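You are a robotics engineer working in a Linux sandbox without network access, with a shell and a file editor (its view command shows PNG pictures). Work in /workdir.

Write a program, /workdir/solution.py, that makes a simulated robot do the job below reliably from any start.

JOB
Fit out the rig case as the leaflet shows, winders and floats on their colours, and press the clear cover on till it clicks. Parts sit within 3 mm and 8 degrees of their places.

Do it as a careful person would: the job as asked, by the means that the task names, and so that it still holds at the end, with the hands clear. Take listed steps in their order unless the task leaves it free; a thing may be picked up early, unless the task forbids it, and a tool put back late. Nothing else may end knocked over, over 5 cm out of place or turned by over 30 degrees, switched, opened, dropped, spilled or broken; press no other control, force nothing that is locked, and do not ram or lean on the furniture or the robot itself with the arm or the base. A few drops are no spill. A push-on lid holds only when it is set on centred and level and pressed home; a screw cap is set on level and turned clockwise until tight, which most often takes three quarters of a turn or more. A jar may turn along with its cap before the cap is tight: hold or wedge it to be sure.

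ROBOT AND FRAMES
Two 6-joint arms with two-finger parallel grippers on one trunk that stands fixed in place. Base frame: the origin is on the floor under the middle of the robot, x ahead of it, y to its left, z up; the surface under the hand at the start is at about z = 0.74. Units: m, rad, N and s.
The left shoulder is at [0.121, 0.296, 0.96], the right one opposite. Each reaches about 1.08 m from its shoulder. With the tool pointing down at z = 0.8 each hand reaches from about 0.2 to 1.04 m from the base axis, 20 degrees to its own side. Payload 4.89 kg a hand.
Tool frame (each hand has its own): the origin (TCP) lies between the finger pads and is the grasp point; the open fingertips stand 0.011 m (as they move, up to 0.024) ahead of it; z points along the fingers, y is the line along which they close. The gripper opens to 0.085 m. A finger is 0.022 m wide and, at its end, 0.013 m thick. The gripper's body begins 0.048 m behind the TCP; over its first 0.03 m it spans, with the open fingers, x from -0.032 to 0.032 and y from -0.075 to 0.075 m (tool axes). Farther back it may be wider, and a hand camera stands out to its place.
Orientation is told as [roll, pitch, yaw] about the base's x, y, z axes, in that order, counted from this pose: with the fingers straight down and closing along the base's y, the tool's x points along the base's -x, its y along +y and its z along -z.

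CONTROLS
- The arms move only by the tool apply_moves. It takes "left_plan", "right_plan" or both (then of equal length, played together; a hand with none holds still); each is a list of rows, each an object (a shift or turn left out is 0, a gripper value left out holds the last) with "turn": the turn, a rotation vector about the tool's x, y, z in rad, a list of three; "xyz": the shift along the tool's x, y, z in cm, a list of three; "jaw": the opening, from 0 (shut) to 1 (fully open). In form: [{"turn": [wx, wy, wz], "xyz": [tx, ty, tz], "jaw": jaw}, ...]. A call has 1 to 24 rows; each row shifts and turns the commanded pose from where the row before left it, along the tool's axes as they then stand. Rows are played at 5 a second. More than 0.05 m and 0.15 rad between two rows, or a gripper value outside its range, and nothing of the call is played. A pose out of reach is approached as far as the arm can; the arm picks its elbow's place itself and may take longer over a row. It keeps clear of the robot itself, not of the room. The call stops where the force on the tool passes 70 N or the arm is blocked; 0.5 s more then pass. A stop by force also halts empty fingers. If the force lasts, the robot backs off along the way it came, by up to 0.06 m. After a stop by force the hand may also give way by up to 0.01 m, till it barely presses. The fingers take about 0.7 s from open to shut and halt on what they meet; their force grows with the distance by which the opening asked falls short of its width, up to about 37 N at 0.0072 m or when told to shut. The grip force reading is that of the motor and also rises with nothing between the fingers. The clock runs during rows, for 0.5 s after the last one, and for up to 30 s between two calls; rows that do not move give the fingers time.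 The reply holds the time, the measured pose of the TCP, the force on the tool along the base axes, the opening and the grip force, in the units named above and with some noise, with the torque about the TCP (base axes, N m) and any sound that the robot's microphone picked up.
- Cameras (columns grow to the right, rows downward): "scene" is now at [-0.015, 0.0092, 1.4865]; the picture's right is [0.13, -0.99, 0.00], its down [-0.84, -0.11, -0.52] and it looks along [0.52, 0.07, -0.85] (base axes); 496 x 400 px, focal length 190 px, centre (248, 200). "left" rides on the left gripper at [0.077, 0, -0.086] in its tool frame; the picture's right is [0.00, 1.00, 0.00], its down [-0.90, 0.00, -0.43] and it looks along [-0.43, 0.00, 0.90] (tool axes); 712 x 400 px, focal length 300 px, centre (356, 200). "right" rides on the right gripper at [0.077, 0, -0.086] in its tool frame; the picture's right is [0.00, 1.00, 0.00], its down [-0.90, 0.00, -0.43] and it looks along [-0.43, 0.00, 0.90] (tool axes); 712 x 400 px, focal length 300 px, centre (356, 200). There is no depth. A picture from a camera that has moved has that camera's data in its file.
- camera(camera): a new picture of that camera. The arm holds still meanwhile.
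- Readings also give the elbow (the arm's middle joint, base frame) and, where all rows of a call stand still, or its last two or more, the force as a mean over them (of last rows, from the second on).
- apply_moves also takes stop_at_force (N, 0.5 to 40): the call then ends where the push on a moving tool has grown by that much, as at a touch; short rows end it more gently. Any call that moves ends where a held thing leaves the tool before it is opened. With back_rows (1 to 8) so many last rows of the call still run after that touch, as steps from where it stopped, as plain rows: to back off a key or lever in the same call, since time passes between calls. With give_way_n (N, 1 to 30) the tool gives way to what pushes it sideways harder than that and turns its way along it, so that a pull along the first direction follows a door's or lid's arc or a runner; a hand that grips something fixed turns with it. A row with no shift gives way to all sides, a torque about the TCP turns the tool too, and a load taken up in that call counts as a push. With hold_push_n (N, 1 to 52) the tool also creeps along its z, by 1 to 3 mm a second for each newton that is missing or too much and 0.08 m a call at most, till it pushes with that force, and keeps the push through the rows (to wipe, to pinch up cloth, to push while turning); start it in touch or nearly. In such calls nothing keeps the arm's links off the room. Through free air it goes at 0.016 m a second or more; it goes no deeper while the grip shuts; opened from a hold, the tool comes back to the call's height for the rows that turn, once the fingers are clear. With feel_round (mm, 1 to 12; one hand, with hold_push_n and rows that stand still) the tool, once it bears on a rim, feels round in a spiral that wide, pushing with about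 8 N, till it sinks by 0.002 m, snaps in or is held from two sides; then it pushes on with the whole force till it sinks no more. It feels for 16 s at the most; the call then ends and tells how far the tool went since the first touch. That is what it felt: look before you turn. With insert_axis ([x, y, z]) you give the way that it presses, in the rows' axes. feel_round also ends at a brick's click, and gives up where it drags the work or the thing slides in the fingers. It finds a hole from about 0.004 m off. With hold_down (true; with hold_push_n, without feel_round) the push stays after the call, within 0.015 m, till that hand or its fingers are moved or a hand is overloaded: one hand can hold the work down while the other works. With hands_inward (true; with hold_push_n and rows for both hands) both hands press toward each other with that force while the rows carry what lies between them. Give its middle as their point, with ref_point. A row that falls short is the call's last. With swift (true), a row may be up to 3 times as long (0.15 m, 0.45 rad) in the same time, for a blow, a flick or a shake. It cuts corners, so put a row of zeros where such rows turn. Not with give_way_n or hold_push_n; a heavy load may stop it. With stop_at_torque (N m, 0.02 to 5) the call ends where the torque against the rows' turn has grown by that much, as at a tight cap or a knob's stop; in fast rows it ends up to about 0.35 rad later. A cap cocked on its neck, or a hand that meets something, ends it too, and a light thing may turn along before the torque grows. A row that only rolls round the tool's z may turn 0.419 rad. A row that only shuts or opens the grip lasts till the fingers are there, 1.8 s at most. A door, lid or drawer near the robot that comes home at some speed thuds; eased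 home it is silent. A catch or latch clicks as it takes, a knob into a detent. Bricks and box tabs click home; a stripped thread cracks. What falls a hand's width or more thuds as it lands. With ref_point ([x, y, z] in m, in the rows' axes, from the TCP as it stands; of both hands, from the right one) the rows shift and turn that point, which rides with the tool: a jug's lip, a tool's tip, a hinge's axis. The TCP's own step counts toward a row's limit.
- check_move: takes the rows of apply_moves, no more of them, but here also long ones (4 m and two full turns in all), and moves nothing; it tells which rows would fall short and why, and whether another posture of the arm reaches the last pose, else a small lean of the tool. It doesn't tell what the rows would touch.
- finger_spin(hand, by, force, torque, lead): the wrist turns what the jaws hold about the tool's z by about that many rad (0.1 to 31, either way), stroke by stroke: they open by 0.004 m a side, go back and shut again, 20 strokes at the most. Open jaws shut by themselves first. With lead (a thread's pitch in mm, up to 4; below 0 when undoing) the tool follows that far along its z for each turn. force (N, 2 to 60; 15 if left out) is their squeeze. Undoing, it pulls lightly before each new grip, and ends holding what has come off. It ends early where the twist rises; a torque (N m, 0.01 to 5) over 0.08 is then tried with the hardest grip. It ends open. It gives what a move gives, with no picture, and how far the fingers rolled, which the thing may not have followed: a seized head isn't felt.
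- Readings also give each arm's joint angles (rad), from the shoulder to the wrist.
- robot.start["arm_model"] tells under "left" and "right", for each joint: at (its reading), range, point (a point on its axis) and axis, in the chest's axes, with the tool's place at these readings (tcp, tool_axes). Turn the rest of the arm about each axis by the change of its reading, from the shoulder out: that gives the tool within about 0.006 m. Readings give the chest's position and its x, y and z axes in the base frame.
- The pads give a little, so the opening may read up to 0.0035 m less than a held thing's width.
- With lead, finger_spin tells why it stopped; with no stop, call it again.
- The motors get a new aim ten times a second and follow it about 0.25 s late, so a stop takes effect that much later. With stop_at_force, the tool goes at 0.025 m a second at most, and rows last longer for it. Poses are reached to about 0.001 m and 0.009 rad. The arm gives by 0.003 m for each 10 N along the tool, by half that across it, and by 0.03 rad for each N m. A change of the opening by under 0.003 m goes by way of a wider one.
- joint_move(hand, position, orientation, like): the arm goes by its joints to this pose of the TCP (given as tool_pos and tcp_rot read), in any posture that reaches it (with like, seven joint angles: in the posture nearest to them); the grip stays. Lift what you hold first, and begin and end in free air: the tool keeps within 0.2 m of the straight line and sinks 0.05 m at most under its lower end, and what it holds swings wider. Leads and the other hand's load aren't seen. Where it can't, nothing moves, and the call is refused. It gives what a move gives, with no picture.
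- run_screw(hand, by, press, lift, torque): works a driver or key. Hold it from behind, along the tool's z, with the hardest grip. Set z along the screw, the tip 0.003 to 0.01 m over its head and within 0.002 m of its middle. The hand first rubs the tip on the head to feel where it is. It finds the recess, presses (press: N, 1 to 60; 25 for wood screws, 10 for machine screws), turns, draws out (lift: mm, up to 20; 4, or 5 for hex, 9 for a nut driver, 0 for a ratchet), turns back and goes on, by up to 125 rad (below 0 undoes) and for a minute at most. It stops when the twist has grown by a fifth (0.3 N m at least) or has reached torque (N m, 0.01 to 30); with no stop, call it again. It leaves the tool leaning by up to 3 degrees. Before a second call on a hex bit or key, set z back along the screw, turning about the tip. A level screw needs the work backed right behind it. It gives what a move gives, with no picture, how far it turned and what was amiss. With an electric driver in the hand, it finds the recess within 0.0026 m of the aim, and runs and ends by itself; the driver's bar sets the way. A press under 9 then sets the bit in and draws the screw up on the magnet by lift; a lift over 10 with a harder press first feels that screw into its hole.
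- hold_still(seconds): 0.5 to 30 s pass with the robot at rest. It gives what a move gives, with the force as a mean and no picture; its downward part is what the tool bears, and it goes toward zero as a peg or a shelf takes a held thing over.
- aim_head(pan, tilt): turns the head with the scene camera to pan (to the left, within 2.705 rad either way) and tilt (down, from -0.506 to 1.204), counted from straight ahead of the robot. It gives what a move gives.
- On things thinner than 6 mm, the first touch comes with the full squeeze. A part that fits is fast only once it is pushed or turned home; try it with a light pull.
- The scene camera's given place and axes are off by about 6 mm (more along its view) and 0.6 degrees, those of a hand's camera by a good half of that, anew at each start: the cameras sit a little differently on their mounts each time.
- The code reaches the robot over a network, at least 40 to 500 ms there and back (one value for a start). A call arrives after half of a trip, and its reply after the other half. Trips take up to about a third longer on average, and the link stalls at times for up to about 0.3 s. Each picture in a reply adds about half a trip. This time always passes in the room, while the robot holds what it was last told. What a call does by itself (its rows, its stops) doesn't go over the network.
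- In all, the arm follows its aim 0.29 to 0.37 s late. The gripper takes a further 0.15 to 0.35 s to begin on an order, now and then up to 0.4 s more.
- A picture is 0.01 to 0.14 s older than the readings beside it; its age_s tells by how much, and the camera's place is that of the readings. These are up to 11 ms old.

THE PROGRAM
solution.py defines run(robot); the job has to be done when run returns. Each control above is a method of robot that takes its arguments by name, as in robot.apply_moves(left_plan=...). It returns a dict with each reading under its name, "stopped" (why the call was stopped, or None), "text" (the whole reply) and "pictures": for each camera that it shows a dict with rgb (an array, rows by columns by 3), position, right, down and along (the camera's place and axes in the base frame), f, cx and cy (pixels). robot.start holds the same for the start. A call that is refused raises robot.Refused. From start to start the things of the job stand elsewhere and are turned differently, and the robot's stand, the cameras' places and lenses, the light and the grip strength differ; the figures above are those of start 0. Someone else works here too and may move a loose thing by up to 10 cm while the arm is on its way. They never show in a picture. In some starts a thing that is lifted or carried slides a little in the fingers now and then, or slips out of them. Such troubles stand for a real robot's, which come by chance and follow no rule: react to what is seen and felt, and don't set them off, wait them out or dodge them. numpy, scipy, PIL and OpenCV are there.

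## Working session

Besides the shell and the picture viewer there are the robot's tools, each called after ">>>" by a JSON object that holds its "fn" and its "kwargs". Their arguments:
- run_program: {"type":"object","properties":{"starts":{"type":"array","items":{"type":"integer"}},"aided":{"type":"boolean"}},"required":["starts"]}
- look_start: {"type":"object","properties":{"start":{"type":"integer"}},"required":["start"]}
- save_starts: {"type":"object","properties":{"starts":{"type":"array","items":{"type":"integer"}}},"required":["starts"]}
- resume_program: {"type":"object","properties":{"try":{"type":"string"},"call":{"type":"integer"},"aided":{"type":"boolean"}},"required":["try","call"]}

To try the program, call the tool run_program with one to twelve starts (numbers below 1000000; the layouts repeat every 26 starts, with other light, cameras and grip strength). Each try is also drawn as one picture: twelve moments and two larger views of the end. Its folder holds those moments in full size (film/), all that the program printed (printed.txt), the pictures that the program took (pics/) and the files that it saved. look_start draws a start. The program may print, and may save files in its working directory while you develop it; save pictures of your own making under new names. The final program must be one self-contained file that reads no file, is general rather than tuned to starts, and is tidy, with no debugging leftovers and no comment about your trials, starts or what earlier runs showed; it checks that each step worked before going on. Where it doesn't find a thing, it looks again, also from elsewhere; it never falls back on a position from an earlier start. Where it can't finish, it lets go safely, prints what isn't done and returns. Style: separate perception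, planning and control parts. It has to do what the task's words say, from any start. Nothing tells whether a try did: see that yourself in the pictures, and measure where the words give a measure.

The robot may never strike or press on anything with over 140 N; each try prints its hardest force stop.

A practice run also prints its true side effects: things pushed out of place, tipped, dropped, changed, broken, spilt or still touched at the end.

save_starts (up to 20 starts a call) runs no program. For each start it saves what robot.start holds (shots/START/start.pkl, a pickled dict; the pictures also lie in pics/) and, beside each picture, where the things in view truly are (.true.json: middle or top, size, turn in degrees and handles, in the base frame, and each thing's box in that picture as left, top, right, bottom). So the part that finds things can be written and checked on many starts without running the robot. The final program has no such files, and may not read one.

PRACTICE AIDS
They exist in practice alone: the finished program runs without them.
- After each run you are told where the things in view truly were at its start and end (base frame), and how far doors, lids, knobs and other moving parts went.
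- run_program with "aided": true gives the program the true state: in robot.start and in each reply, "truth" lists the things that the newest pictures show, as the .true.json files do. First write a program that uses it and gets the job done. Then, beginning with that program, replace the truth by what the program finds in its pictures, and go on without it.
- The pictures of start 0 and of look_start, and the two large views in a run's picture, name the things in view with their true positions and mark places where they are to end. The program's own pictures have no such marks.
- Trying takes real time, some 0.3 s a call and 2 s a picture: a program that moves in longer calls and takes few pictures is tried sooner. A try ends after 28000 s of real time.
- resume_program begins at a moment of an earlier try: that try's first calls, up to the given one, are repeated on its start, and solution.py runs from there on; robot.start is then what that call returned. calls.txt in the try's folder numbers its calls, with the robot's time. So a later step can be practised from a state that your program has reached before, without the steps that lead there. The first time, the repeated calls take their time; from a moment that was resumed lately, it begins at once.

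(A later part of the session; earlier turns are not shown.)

>>> {"fn": "run_program", "kwargs": {"starts": [0], "aided": true}}

```text
start 0: the program ran to its end; ended at 33 s after 30 calls; force stops 0; side effects: none; picture: runs/004_start0/film.png
truly, at the start (base frame, m): rig case middle [0.328, -0.082, 0.752], turned -92.0 degrees; long divider middle [0.44, 0.245, 0.77], turned -90.0 degrees; short divider middle [0.315, 0.315, 0.77], turned -90.0 degrees; red rig winder middle [0.474, 0.18, 0.775], turned -166.0 degrees; orange rig winder middle [0.318, 0.199, 0.775], turned -172.0 degrees; yellow rig winder middle [0.624, 0.138, 0.766], turned 136.0 degrees; green rig winder middle [0.253, 0.295, 0.766], turned -179.0 degrees; blue rig winder middle [0.527, 0.404, 0.775], turned 24.0 degrees; spare hook tub middle [0.504, 0.077, 0.766], turned 20.0 degrees; large sinker middle [0.377, 0.344, 0.771], turned 43.0 degrees; orange float middle [0.376, 0.231, 0.776], turned 179.0 degrees; white float middle [0.465, 0.44, 0.767], turned 144.0 degrees; clear cover middle [0.52, -0.098, 0.782], turned -97.0 degrees; case leaflet middle [0.778, 0.092, 0.873], turned -93.0 degrees; case parts board middle [0.42, 0.245, 0.753], turned -90.0 degrees
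truly, at the end (base frame, m): rig case middle [0.328, -0.082, 0.752], turned -92.0 degrees; long divider middle [0.44, 0.245, 0.77], turned -90.0 degrees; short divider middle [0.315, 0.315, 0.77], turned -90.0 degrees; red rig winder middle [0.474, 0.18, 0.775], turned -166.0 degrees; orange rig winder middle [0.318, 0.199, 0.775], turned -172.0 degrees; yellow rig winder middle [0.624, 0.138, 0.766], turned 136.0 degrees; green rig winder middle [0.253, 0.295, 0.766], turned -179.0 degrees; blue rig winder middle [0.527, 0.404, 0.775], turned 24.0 degrees; spare hook tub middle [0.504, 0.077, 0.766], turned 20.0 degrees; large sinker middle [0.377, 0.344, 0.771], turned 43.0 degrees; orange float middle [0.376, 0.231, 0.776], turned 179.0 degrees; white float middle [0.465, 0.44, 0.767], turned 144.0 degrees; clear cover middle [0.52, -0.098, 0.782], turned -97.0 degrees; case parts board middle [0.42, 0.245, 0.753], turned -90.0 degrees; case leaflet middle [0.778, 0.092, 0.873], turned -93.0 degrees; red beaded hook middle [0.509, -0.412, 0.756], turned -76.0 degrees
goto right [0.6106 0.09   1.0269] err [ 0.  -0.4  0.4] [-0.001  0.004 -0.005] None t 1.7 []
time: 1.7
left_tool_pos: [0.4887, 0.4818, 1.0597]
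left_tcp_rot: [0.0, 0.0, 0.0]
left_force: [0.1, 0.9, 0.1]
left_torque: [-0.01, -0.02, 0.02]
left_gripper_width: 0.0854
left_gripper_force: 0.1
left_joint angles: [-0.457, -0.171, 0.0, 1.939, 1.768, 1.571, -0.457]
left_elbow: [-0.0031, 0.3826, 1.3799]
right_tool_pos: [0.6106, 0.0896, 1.0273]
right_tcp_rot: [-0.001, -0.546, -0.004]
right_force: [0.4, 0.6, 0.0]
right_torque: [-0.01, 0.03, 0.0]
right_gripper_width: 0.0852
right_gripper_force: 0.0
right_joint angles: [0.674, 0.48, 0.0, 1.473, 2.395, 1.902, 0.6]
right_elbow: [0.2092, -0.2897, 1.3363]
right joints allow a turn about the tool's z of: [2.443, -3.665]
chest position: [0.0, 0.0002, 0.9602]
chest axes: [[1.0, 0.0001, 0.0], [-0.0001, 1.0, -0.0001], [0.0, 0.0001, 1.0]]
head pan, tilt: [0.129, 1.019]
taken dict_keys(['stopped', 'text', 'taken', 'truth', 'pictures'])
goto right [0.7156 0.21   1.0169] err [-1.6  0.   0.1] [-0.003 -0.004  0.003] None t 3.8 []
goto right [0.7156 0.09   1.0169] err [ 0.6  0.8 -0.2] [ 0.006 -0.001  0.004] None t 5.7 []
goto right [ 0.7156 -0.03    1.0169] err [-1.2 -0.7  0.6] [-0.002  0.002 -0.003] None t 7.6 []
goto right [0.6656 0.21   0.9319] err [ 1.8  1.  -0.4] [ 0.    -0.     0.002] None t 10.3 []
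goto right [0.6656 0.09   0.9319] err [-0.9 -0.7  0.5] [ 0.004 -0.002  0.005] None t 12.3 []
goto right [ 0.6656 -0.03    0.9319] err [-0.9 -0.3  0.8] [-0.002  0.    -0.003] None t 14.2 []
goto right [ 0.433  -0.08    0.9394] err [0.3 1.1 0.6] [-0.002 -0.005 -0.003] None t 17.1 []
goto right [ 0.363  -0.08    0.8194] err [ 0.5 -0.3 -0.7] [-0.005  0.004 -0.002] None t 19.3 []
goto right [ 0.317 -0.08   0.814] err [-0.9  0.7  0.8] [-0.002  0.002 -0.002] None t 21.5 []
goto right [ 0.317 -0.08   0.914] err [-0.9 -1.4 -0.9] [ 0.003 -0.003  0.003] None t 23.4 []
goto right [ 0.477 -0.1    0.914] err [0.6 0.9 0.4] [0.004 0.    0.003] None t 25.2 []
goto left [0.453  0.245  1.0394] err [ 0.1 -0.3 -0.4] [ 0.006 -0.    -0.003] None t 27.7 []
goto left [0.393  0.245  0.8694] err [-0.9 -1.5 -1. ] [-0.006  0.001  0.001] None t 29.9 []
goto left [0.533  0.245  0.8694] err [ 1.1  0.5 -0.1] [-0.006  0.     0.001] None t 32.0 []
```

```bash
cd /workdir/runs/004_start0; ls . pics film; cat calls.txt; python3 -c "
import pickle,glob
from PIL import Image
for f in glob.glob('*.pkl'):
    r=pickle.load(open(f,'rb'))
    for c,p in r['pictures'].items():
        im=Image.fromarray(p['rgb'])
        if c!='scene': im=im.rotate(180)
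        im.resize((im.width*2,im.height*2),Image.LANCZOS).save(f[:-4]+'.png')
"
```

```text
.:
board0.pkl
board1.pkl
board2.pkl
calls.txt
case0.pkl
case1.pkl
case2.pkl
cover0.pkl
film
film.png
leaf0.pkl
leaf1.pkl
leaf2.pkl
leaf3.pkl
leaf4.pkl
leaf5.pkl
leaf6.pkl
pics
printed.txt
scene.pkl
solution.py

film:
00_0s.png
01_6s.png
02_6s.png
03_12s.png
04_19s.png
05_19s.png
06_25s.png
07_25s.png
08_32s.png
09_33s.png
10_33s.png
11_33s.png

pics:
000_left.json
000_left.png
000_right.json
000_right.png
000_scene.json
000_scene.png
002_right.json
002_right.png
004_right.json
004_right.png
007_right.json
007_right.png
009_right.json
009_right.png
011_right.json
011_right.png
014_right.json
014_right.png
016_right.json
016_right.png
018_right.json
018_right.png
021_right.json
021_right.png
023_right.json
023_right.png
027_right.json
027_right.png
029_left.json
029_left.png
031_left.json
031_left.png
034_left.json
034_left.png
035_scene.json
035_scene.png
1 1.7 s apply_moves
2 1.9 s camera
3 3.8 s apply_moves
4 4.0 s camera
5 5.7 s apply_moves
6 5.9 s camera
7 7.6 s apply_moves
8 7.9 s camera
9 10.3 s apply_moves
10 10.6 s camera
11 12.3 s apply_moves
12 12.5 s camera
13 14.2 s apply_moves
14 14.4 s camera
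15 17.1 s apply_moves
16 17.4 s camera
17 19.3 s apply_moves
18 19.6 s camera
19 21.5 s apply_moves
20 21.7 s camera
21 23.4 s apply_moves
22 25.2 s apply_moves
23 25.4 s camera
24 27.7 s apply_moves
25 28.0 s camera
26 29.9 s apply_moves
27 30.1 s camera
28 32.0 s apply_moves
29 32.2 s camera
30 32.6 s camera
```

View /workdir/runs/004_start0/film.png

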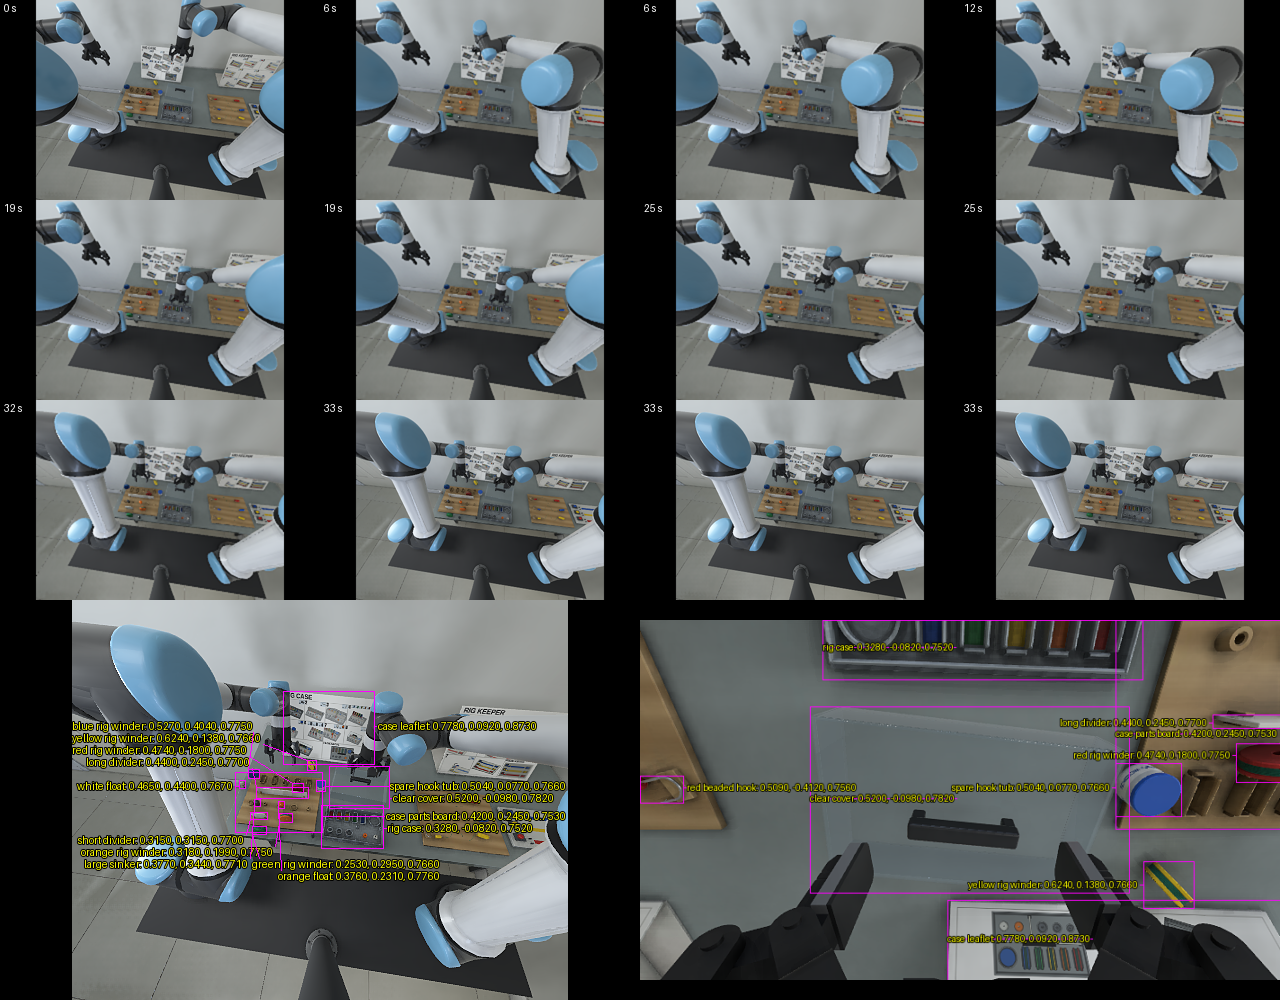

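View /workdir/runs/004_start0/leaf0.png

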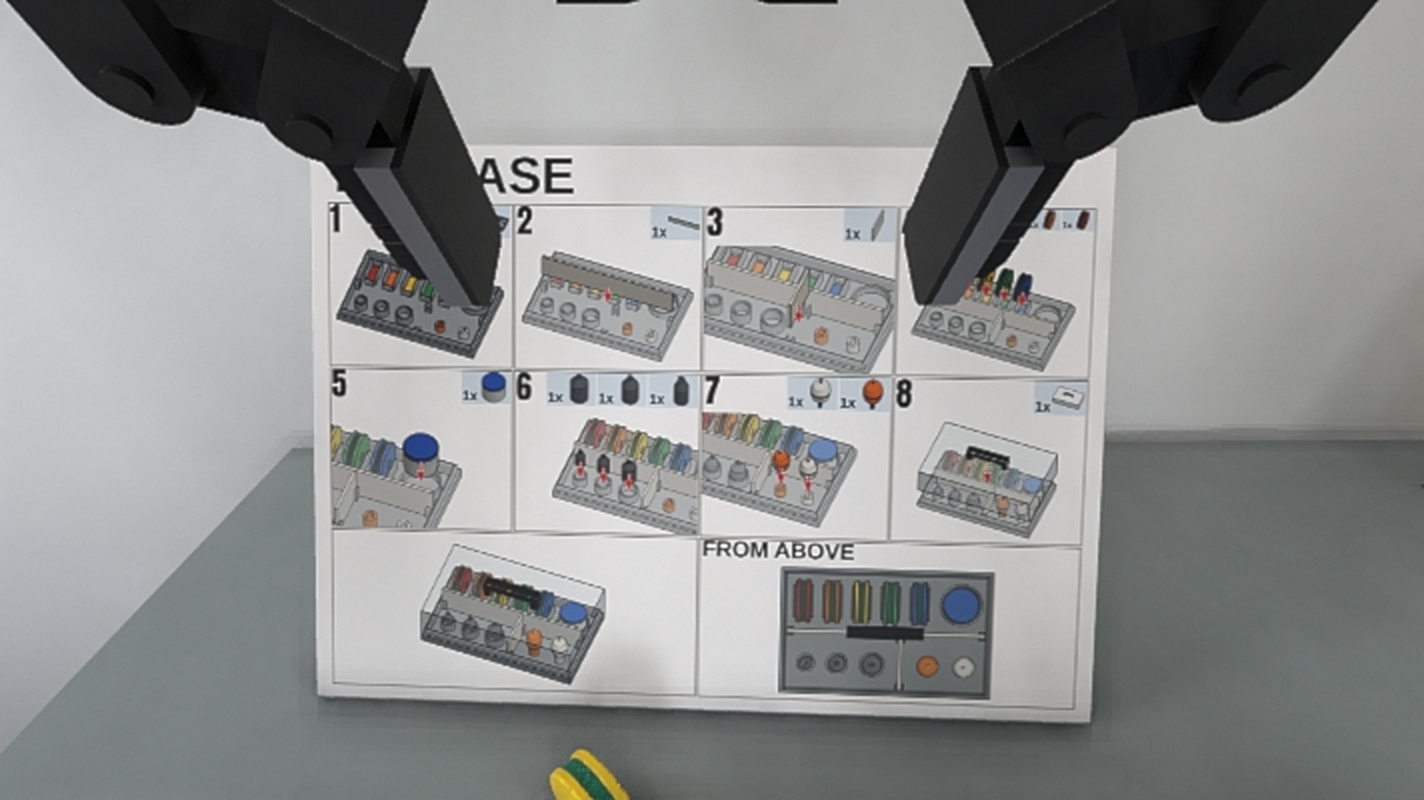

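View /workdir/runs/004_start0/leaf2.png

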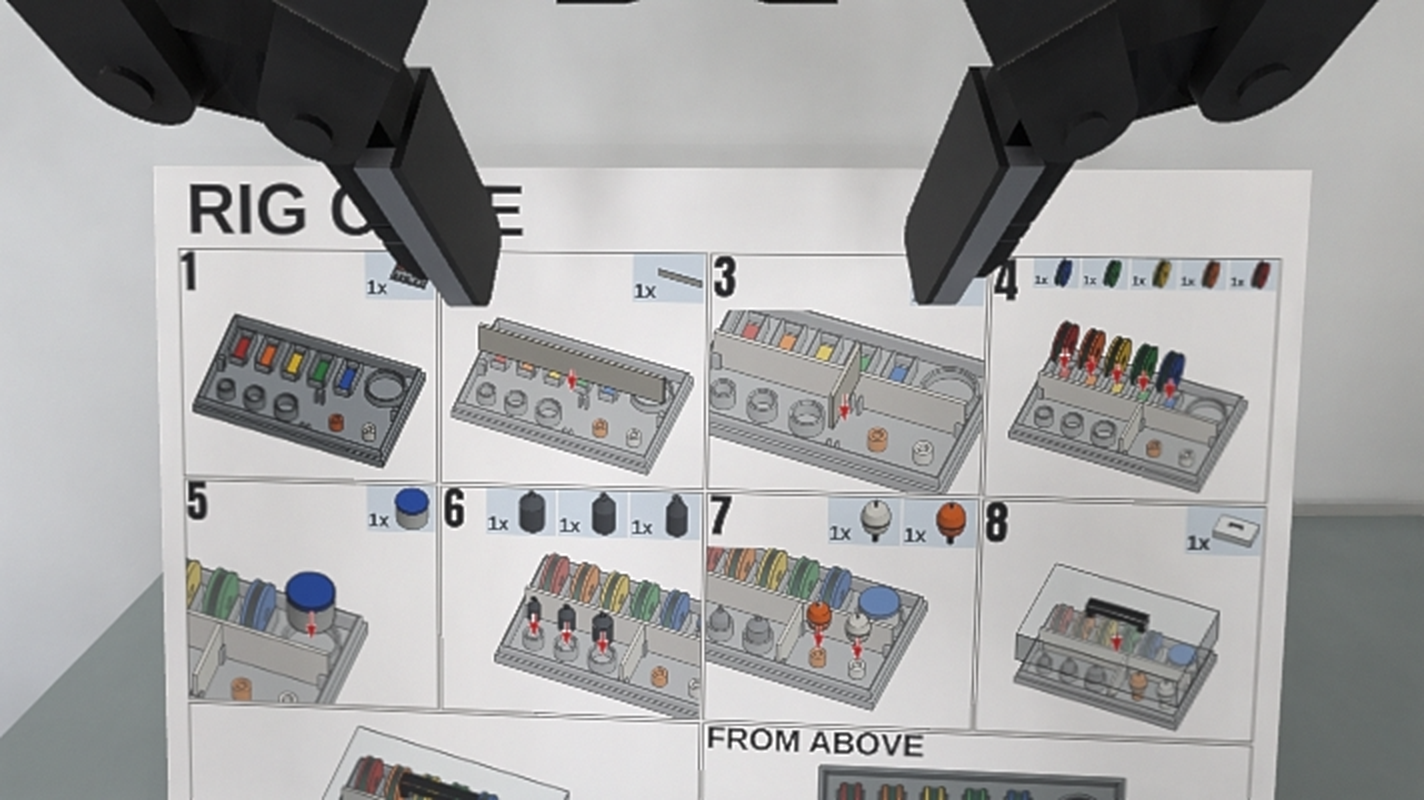

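View /workdir/runs/004_start0/leaf5.png

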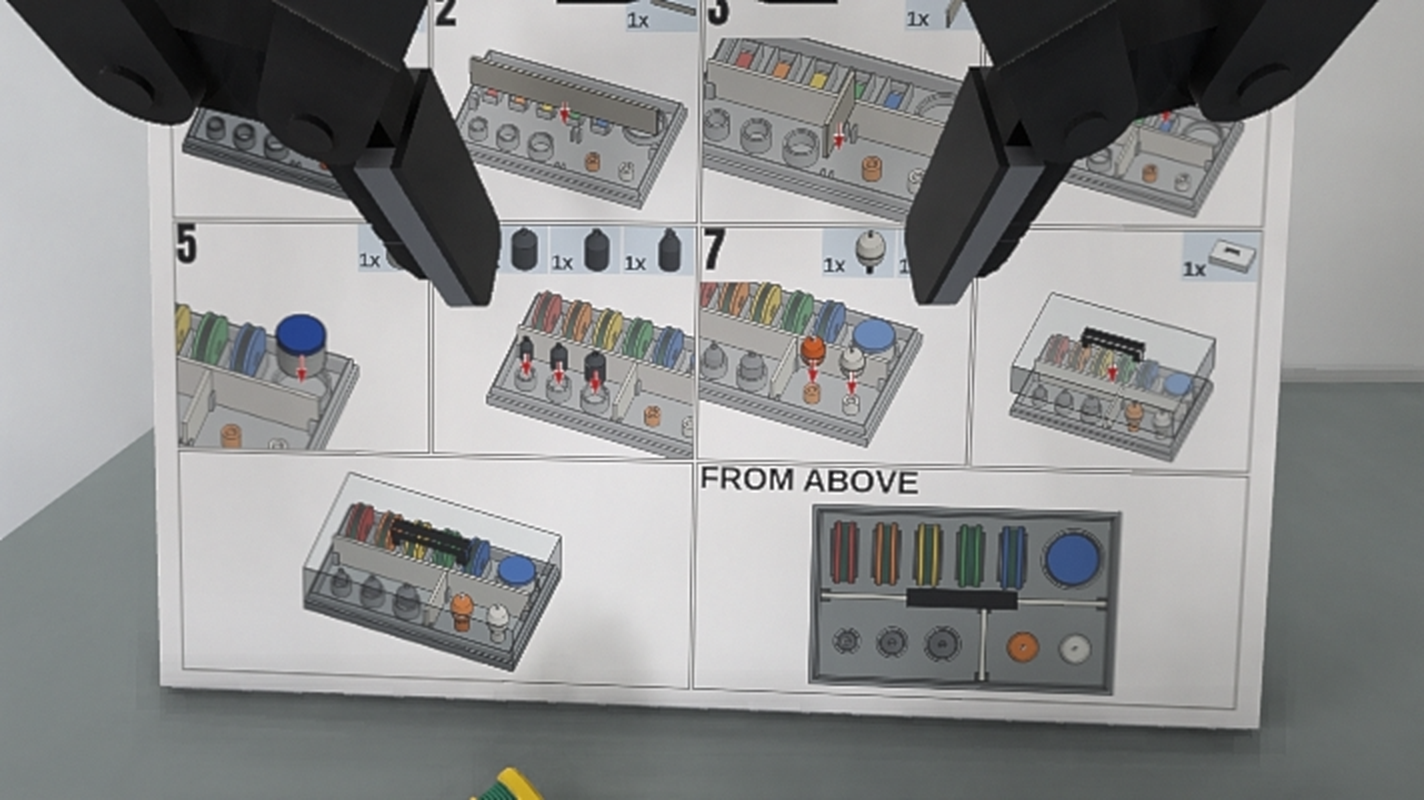

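View /workdir/runs/004_start0/case1.png

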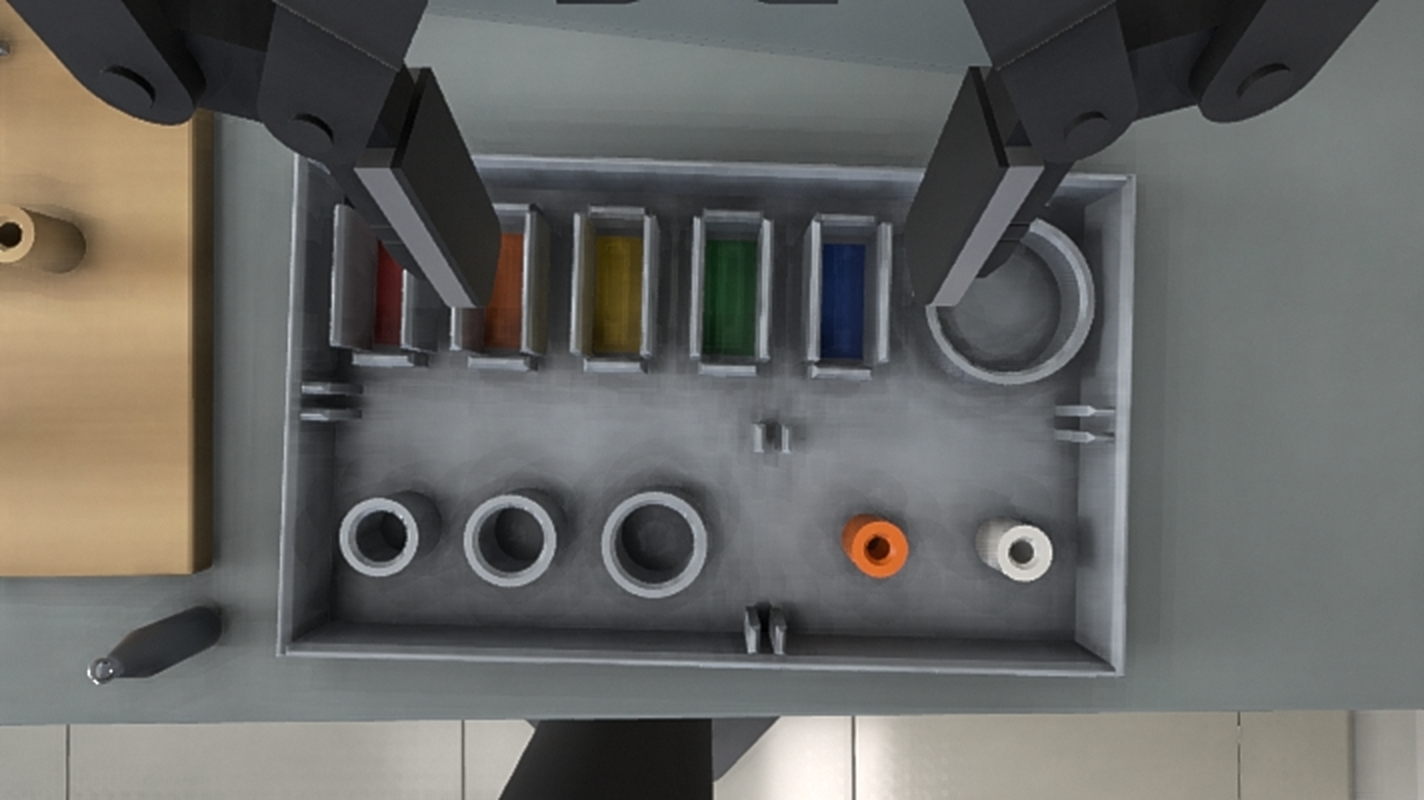

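View /workdir/runs/004_start0/case2.png

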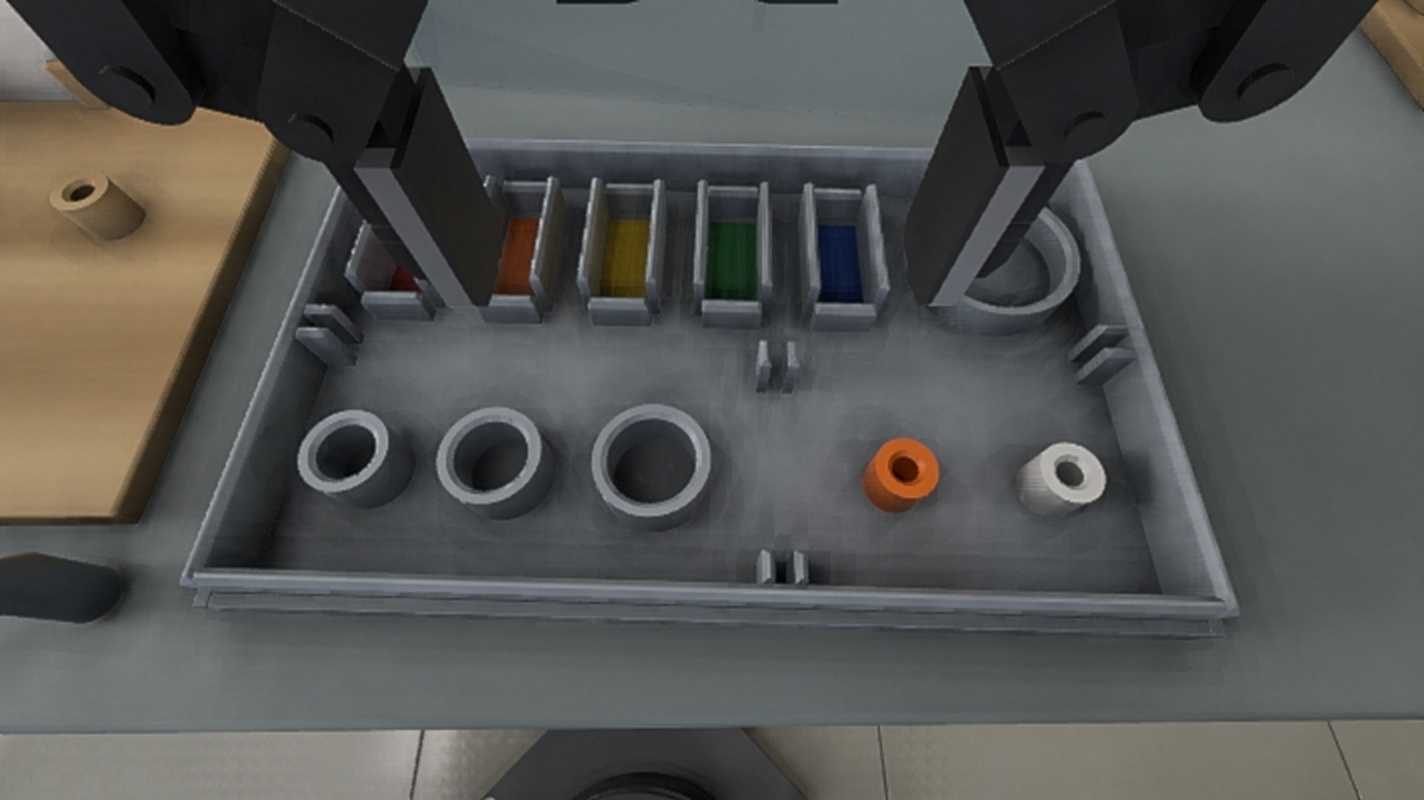

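View /workdir/runs/004_start0/board0.png

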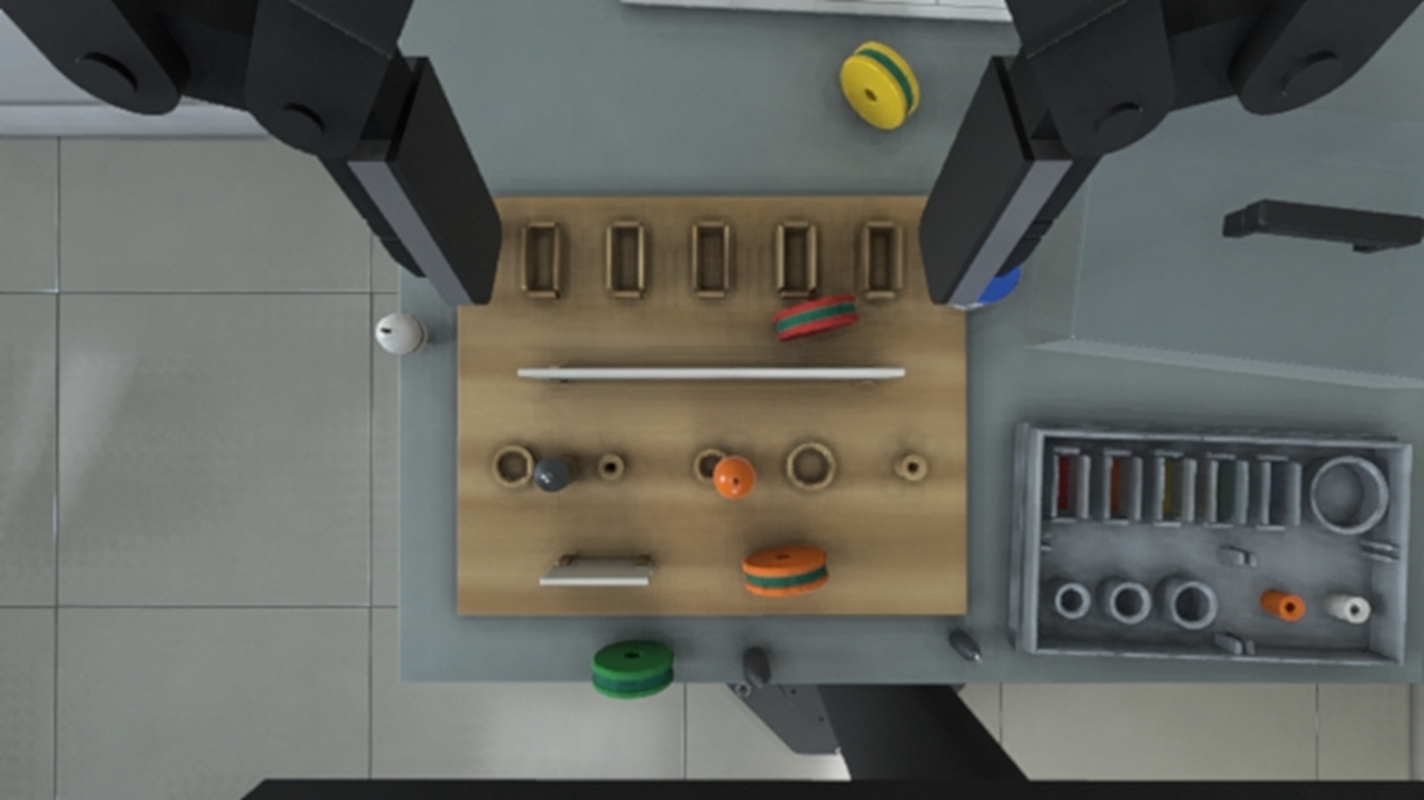

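View /workdir/runs/004_start0/board1.png

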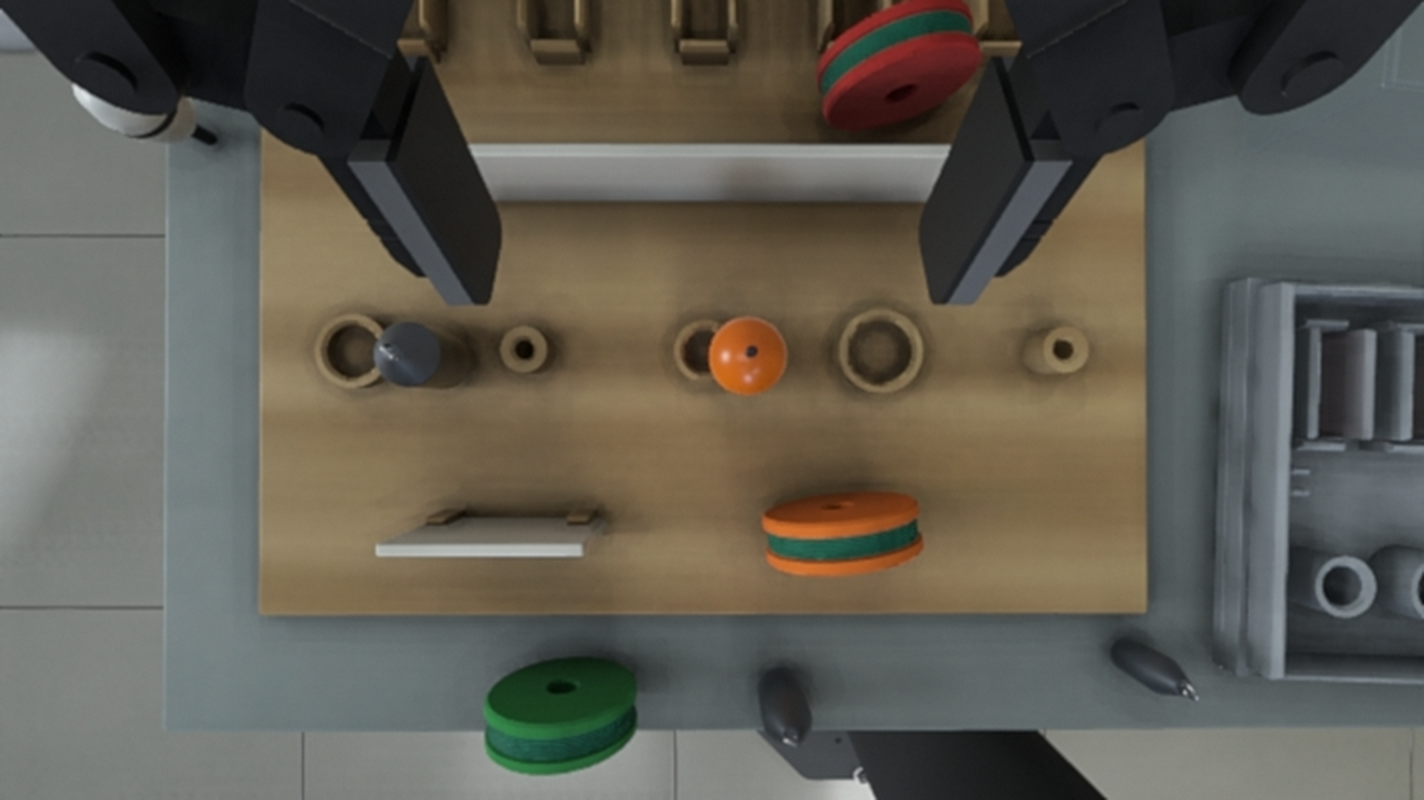

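```bash
cd /workdir; python3 -c "
import pickle
from PIL import Image, ImageDraw
for part in range(2):
  W=Image.new('RGB',(4*496,4*330))
  for i in range(13):
    s=part*13+i
    d=pickle.load(open(f'shots/{s}/start.pkl','rb'))
    im=Image.fromarray(d['pictures']['scene']['rgb']).crop((0,20,496,350))
    ImageDraw.Draw(im).text((5,5),str(s),fill='yellow',font_size=20)
    W.paste(im,(i%4*496,i//4*330))
    print(s,d['left_tool_pos'],d['left_tcp_rot'],d['right_tool_pos'],d['right_tcp_rot'],d['chest position'],d['head pan, tilt'],[p['f'] for p in d['pictures'].values()])
  W.save(f'pics/scenes{part}.png')
"
```

```text
0 [0.4888, 0.4817, 1.0597] [0.0, 0.0, 0.0] [0.5589, -0.0444, 1.0847] [0.0, 0.0, 0.0] [0.0, 0.0001, 0.9602] [0.129, 1.019] [189.9, 299.8, 299.8]
1 [0.6454, 0.2568, 0.99] [0.0, 0.0, 0.0] [0.6718, -0.2691, 1.0317] [0.0, 0.0, 0.0] [-0.0002, -0.0002, 0.96] [0.281, 0.869] [208.8, 299.8, 299.8]
2 [0.5561, 0.3356, 0.9912] [0.0, 0.0, 0.0] [0.6214, -0.1602, 0.9972] [0.0, 0.0, 0.002] [0.0001, -0.0002, 0.96] [-0.11, 1.072] [195.1, 299.8, 299.8]
3 [0.6325, 0.2733, 1.0315] [0.0, 0.0, 0.0] [0.5859, -0.1425, 1.0275] [0.0, 0.0, 0.0] [-0.0002, 0.0, 0.9599] [-0.037, 0.965] [228.0, 299.8, 299.8]
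4 [0.5371, 0.1609, 1.0605] [0.0, 0.0, 0.0] [0.7026, -0.3999, 0.9913] [0.0, 0.0, 0.0] [-0.0002, -0.0001, 0.96] [-0.045, 0.932] [195.4, 299.8, 299.8]
5 [0.661, 0.2809, 1.0672] [0.0, 0.0, 0.0] [0.5685, -0.2173, 1.0356] [0.0, 0.0, 0.0] [-0.0002, 0.0001, 0.96] [0.038, 1.065] [225.4, 299.8, 299.8]
6 [0.5967, 0.224, 1.0221] [0.0, 0.0, 0.0] [0.6895, -0.3841, 0.9917] [0.0, 0.0, 0.0] [0.0001, -0.0, 0.9601] [-0.23, 1.044] [202.9, 299.8, 299.8]
7 [0.5163, 0.2187, 1.0377] [0.0, 0.0, 0.0] [0.5237, -0.1993, 1.049] [0.0, 0.0, 0.0] [-0.0, 0.0001, 0.96] [-0.197, 1.002] [225.7, 299.8, 299.8]
8 [0.5044, 0.341, 0.9854] [0.0, 0.0, 0.0] [0.5495, -0.1113, 1.0856] [0.002, 0.0, 0.0] [-0.0001, -0.0, 0.9599] [0.106, 0.927] [241.6, 299.8, 299.8]
9 [0.5387, 0.1548, 0.9852] [0.0, 0.0, 0.0] [0.6735, -0.407, 1.0618] [0.0, 0.0, 0.0] [0.0001, 0.0001, 0.96] [-0.194, 0.983] [208.5, 299.8, 299.8]
10 [0.5364, 0.1631, 1.0788] [0.0, 0.0, 0.0] [0.5469, -0.2729, 1.0673] [0.0, 0.0, 0.0] [0.0002, -0.0001, 0.9598] [-0.187, 0.969] [242.5, 299.8, 299.8]
11 [0.6406, 0.2311, 1.0869] [0.0, 0.0, 0.0] [0.5575, -0.3053, 1.078] [0.0, 0.0, 0.0] [-0.0002, -0.0, 0.9599] [-0.225, 1.087] [245.0, 299.8, 299.8]
12 [0.615, 0.2923, 1.0039] [0.0, 0.0, 0.0] [0.6318, -0.2766, 1.0513] [0.0, 0.0, 0.0] [0.0001, 0.0002, 0.96] [-0.197, 0.997] [188.9, 299.8, 299.8]
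13 [0.5503, 0.1066, 1.0772] [0.0, 0.0, 0.002] [0.5906, -0.3417, 1.0806] [0.0, 0.0, 0.0] [0.0, 0.0002, 0.96] [-0.127, 0.942] [254.7, 299.8, 299.8]
14 [0.5446, 0.1326, 1.0828] [0.0, 0.0, 0.0] [0.5459, -0.3853, 1.0341] [-0.002, 0.0, 0.002] [0.0001, -0.0001, 0.9601] [-0.178, 1.073] [230.8, 299.8, 299.8]
15 [0.5666, 0.3372, 1.0332] [0.0, 0.0, 0.0] [0.5529, -0.0928, 1.0174] [0.0, 0.0, 0.0] [0.0, 0.0, 0.9599] [0.096, 1.082] [192.6, 299.8, 299.8]
16 [0.507, 0.3935, 0.9996] [0.0, 0.0, 0.0] [0.5603, -0.0204, 1.0475] [0.0, 0.0, 0.0] [-0.0, -0.0, 0.96] [0.201, 1.066] [200.9, 299.8, 299.8]
17 [0.5603, 0.2095, 1.0295] [0.0, 0.0, 0.0] [0.5228, -0.2021, 1.0453] [0.0, 0.0, 0.0] [-0.0, 0.0002, 0.96] [-0.195, 0.939] [209.8, 299.8, 299.8]
18 [0.6367, 0.3077, 1.0] [0.0, 0.0, 0.0] [0.5881, -0.1809, 1.0814] [0.0, 0.0, 0.0] [0.0, 0.0, 0.96] [-0.168, 0.899] [199.7, 299.8, 299.8]
19 [0.5858, 0.1749, 1.0606] [0.0, 0.0, 0.0] [0.5727, -0.3301, 1.0423] [0.0, 0.0, 0.0] [-0.0001, -0.0001, 0.96] [-0.161, 0.969] [197.0, 299.8, 299.8]
20 [0.6367, 0.4277, 1.0338] [0.0, 0.0, 0.0] [0.5543, -0.0846, 1.0017] [0.0, 0.0, 0.0] [0.0001, -0.0, 0.9601] [0.016, 0.935] [242.9, 299.8, 299.8]
21 [0.5451, 0.1301, 1.0247] [0.0, 0.0, 0.0] [0.5211, -0.2943, 1.076] [0.0, 0.0, 0.0] [-0.0001, 0.0001, 0.9602] [0.124, 1.129] [228.1, 299.8, 299.8]
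22 [0.5696, 0.2414, 0.9848] [0.0, 0.0, 0.0] [0.6529, -0.2821, 0.9847] [0.0, 0.0, 0.0] [0.0, 0.0001, 0.9601] [-0.12, 1.189] [244.8, 299.8, 299.8]
23 [0.6056, 0.2255, 1.0541] [0.0, 0.0, 0.0] [0.6073, -0.222, 1.059] [0.0, 0.0, 0.0] [-0.0, -0.0, 0.96] [-0.077, 0.923] [202.3, 299.8, 299.8]
24 [0.5233, 0.201, 1.0528] [0.0, 0.0, 0.0] [0.5351, -0.1672, 1.0791] [-0.001, 0.0, 0.0] [-0.0, 0.0, 0.96] [-0.208, 1.018] [253.3, 299.8, 299.8]
25 [0.659, 0.2457, 0.9811] [0.0, 0.0, 0.0] [0.5854, -0.2361, 0.979] [0.0, 0.0, 0.0] [0.0, -0.0, 0.96] [-0.028, 0.948] [246.6, 299.8, 299.8]
```

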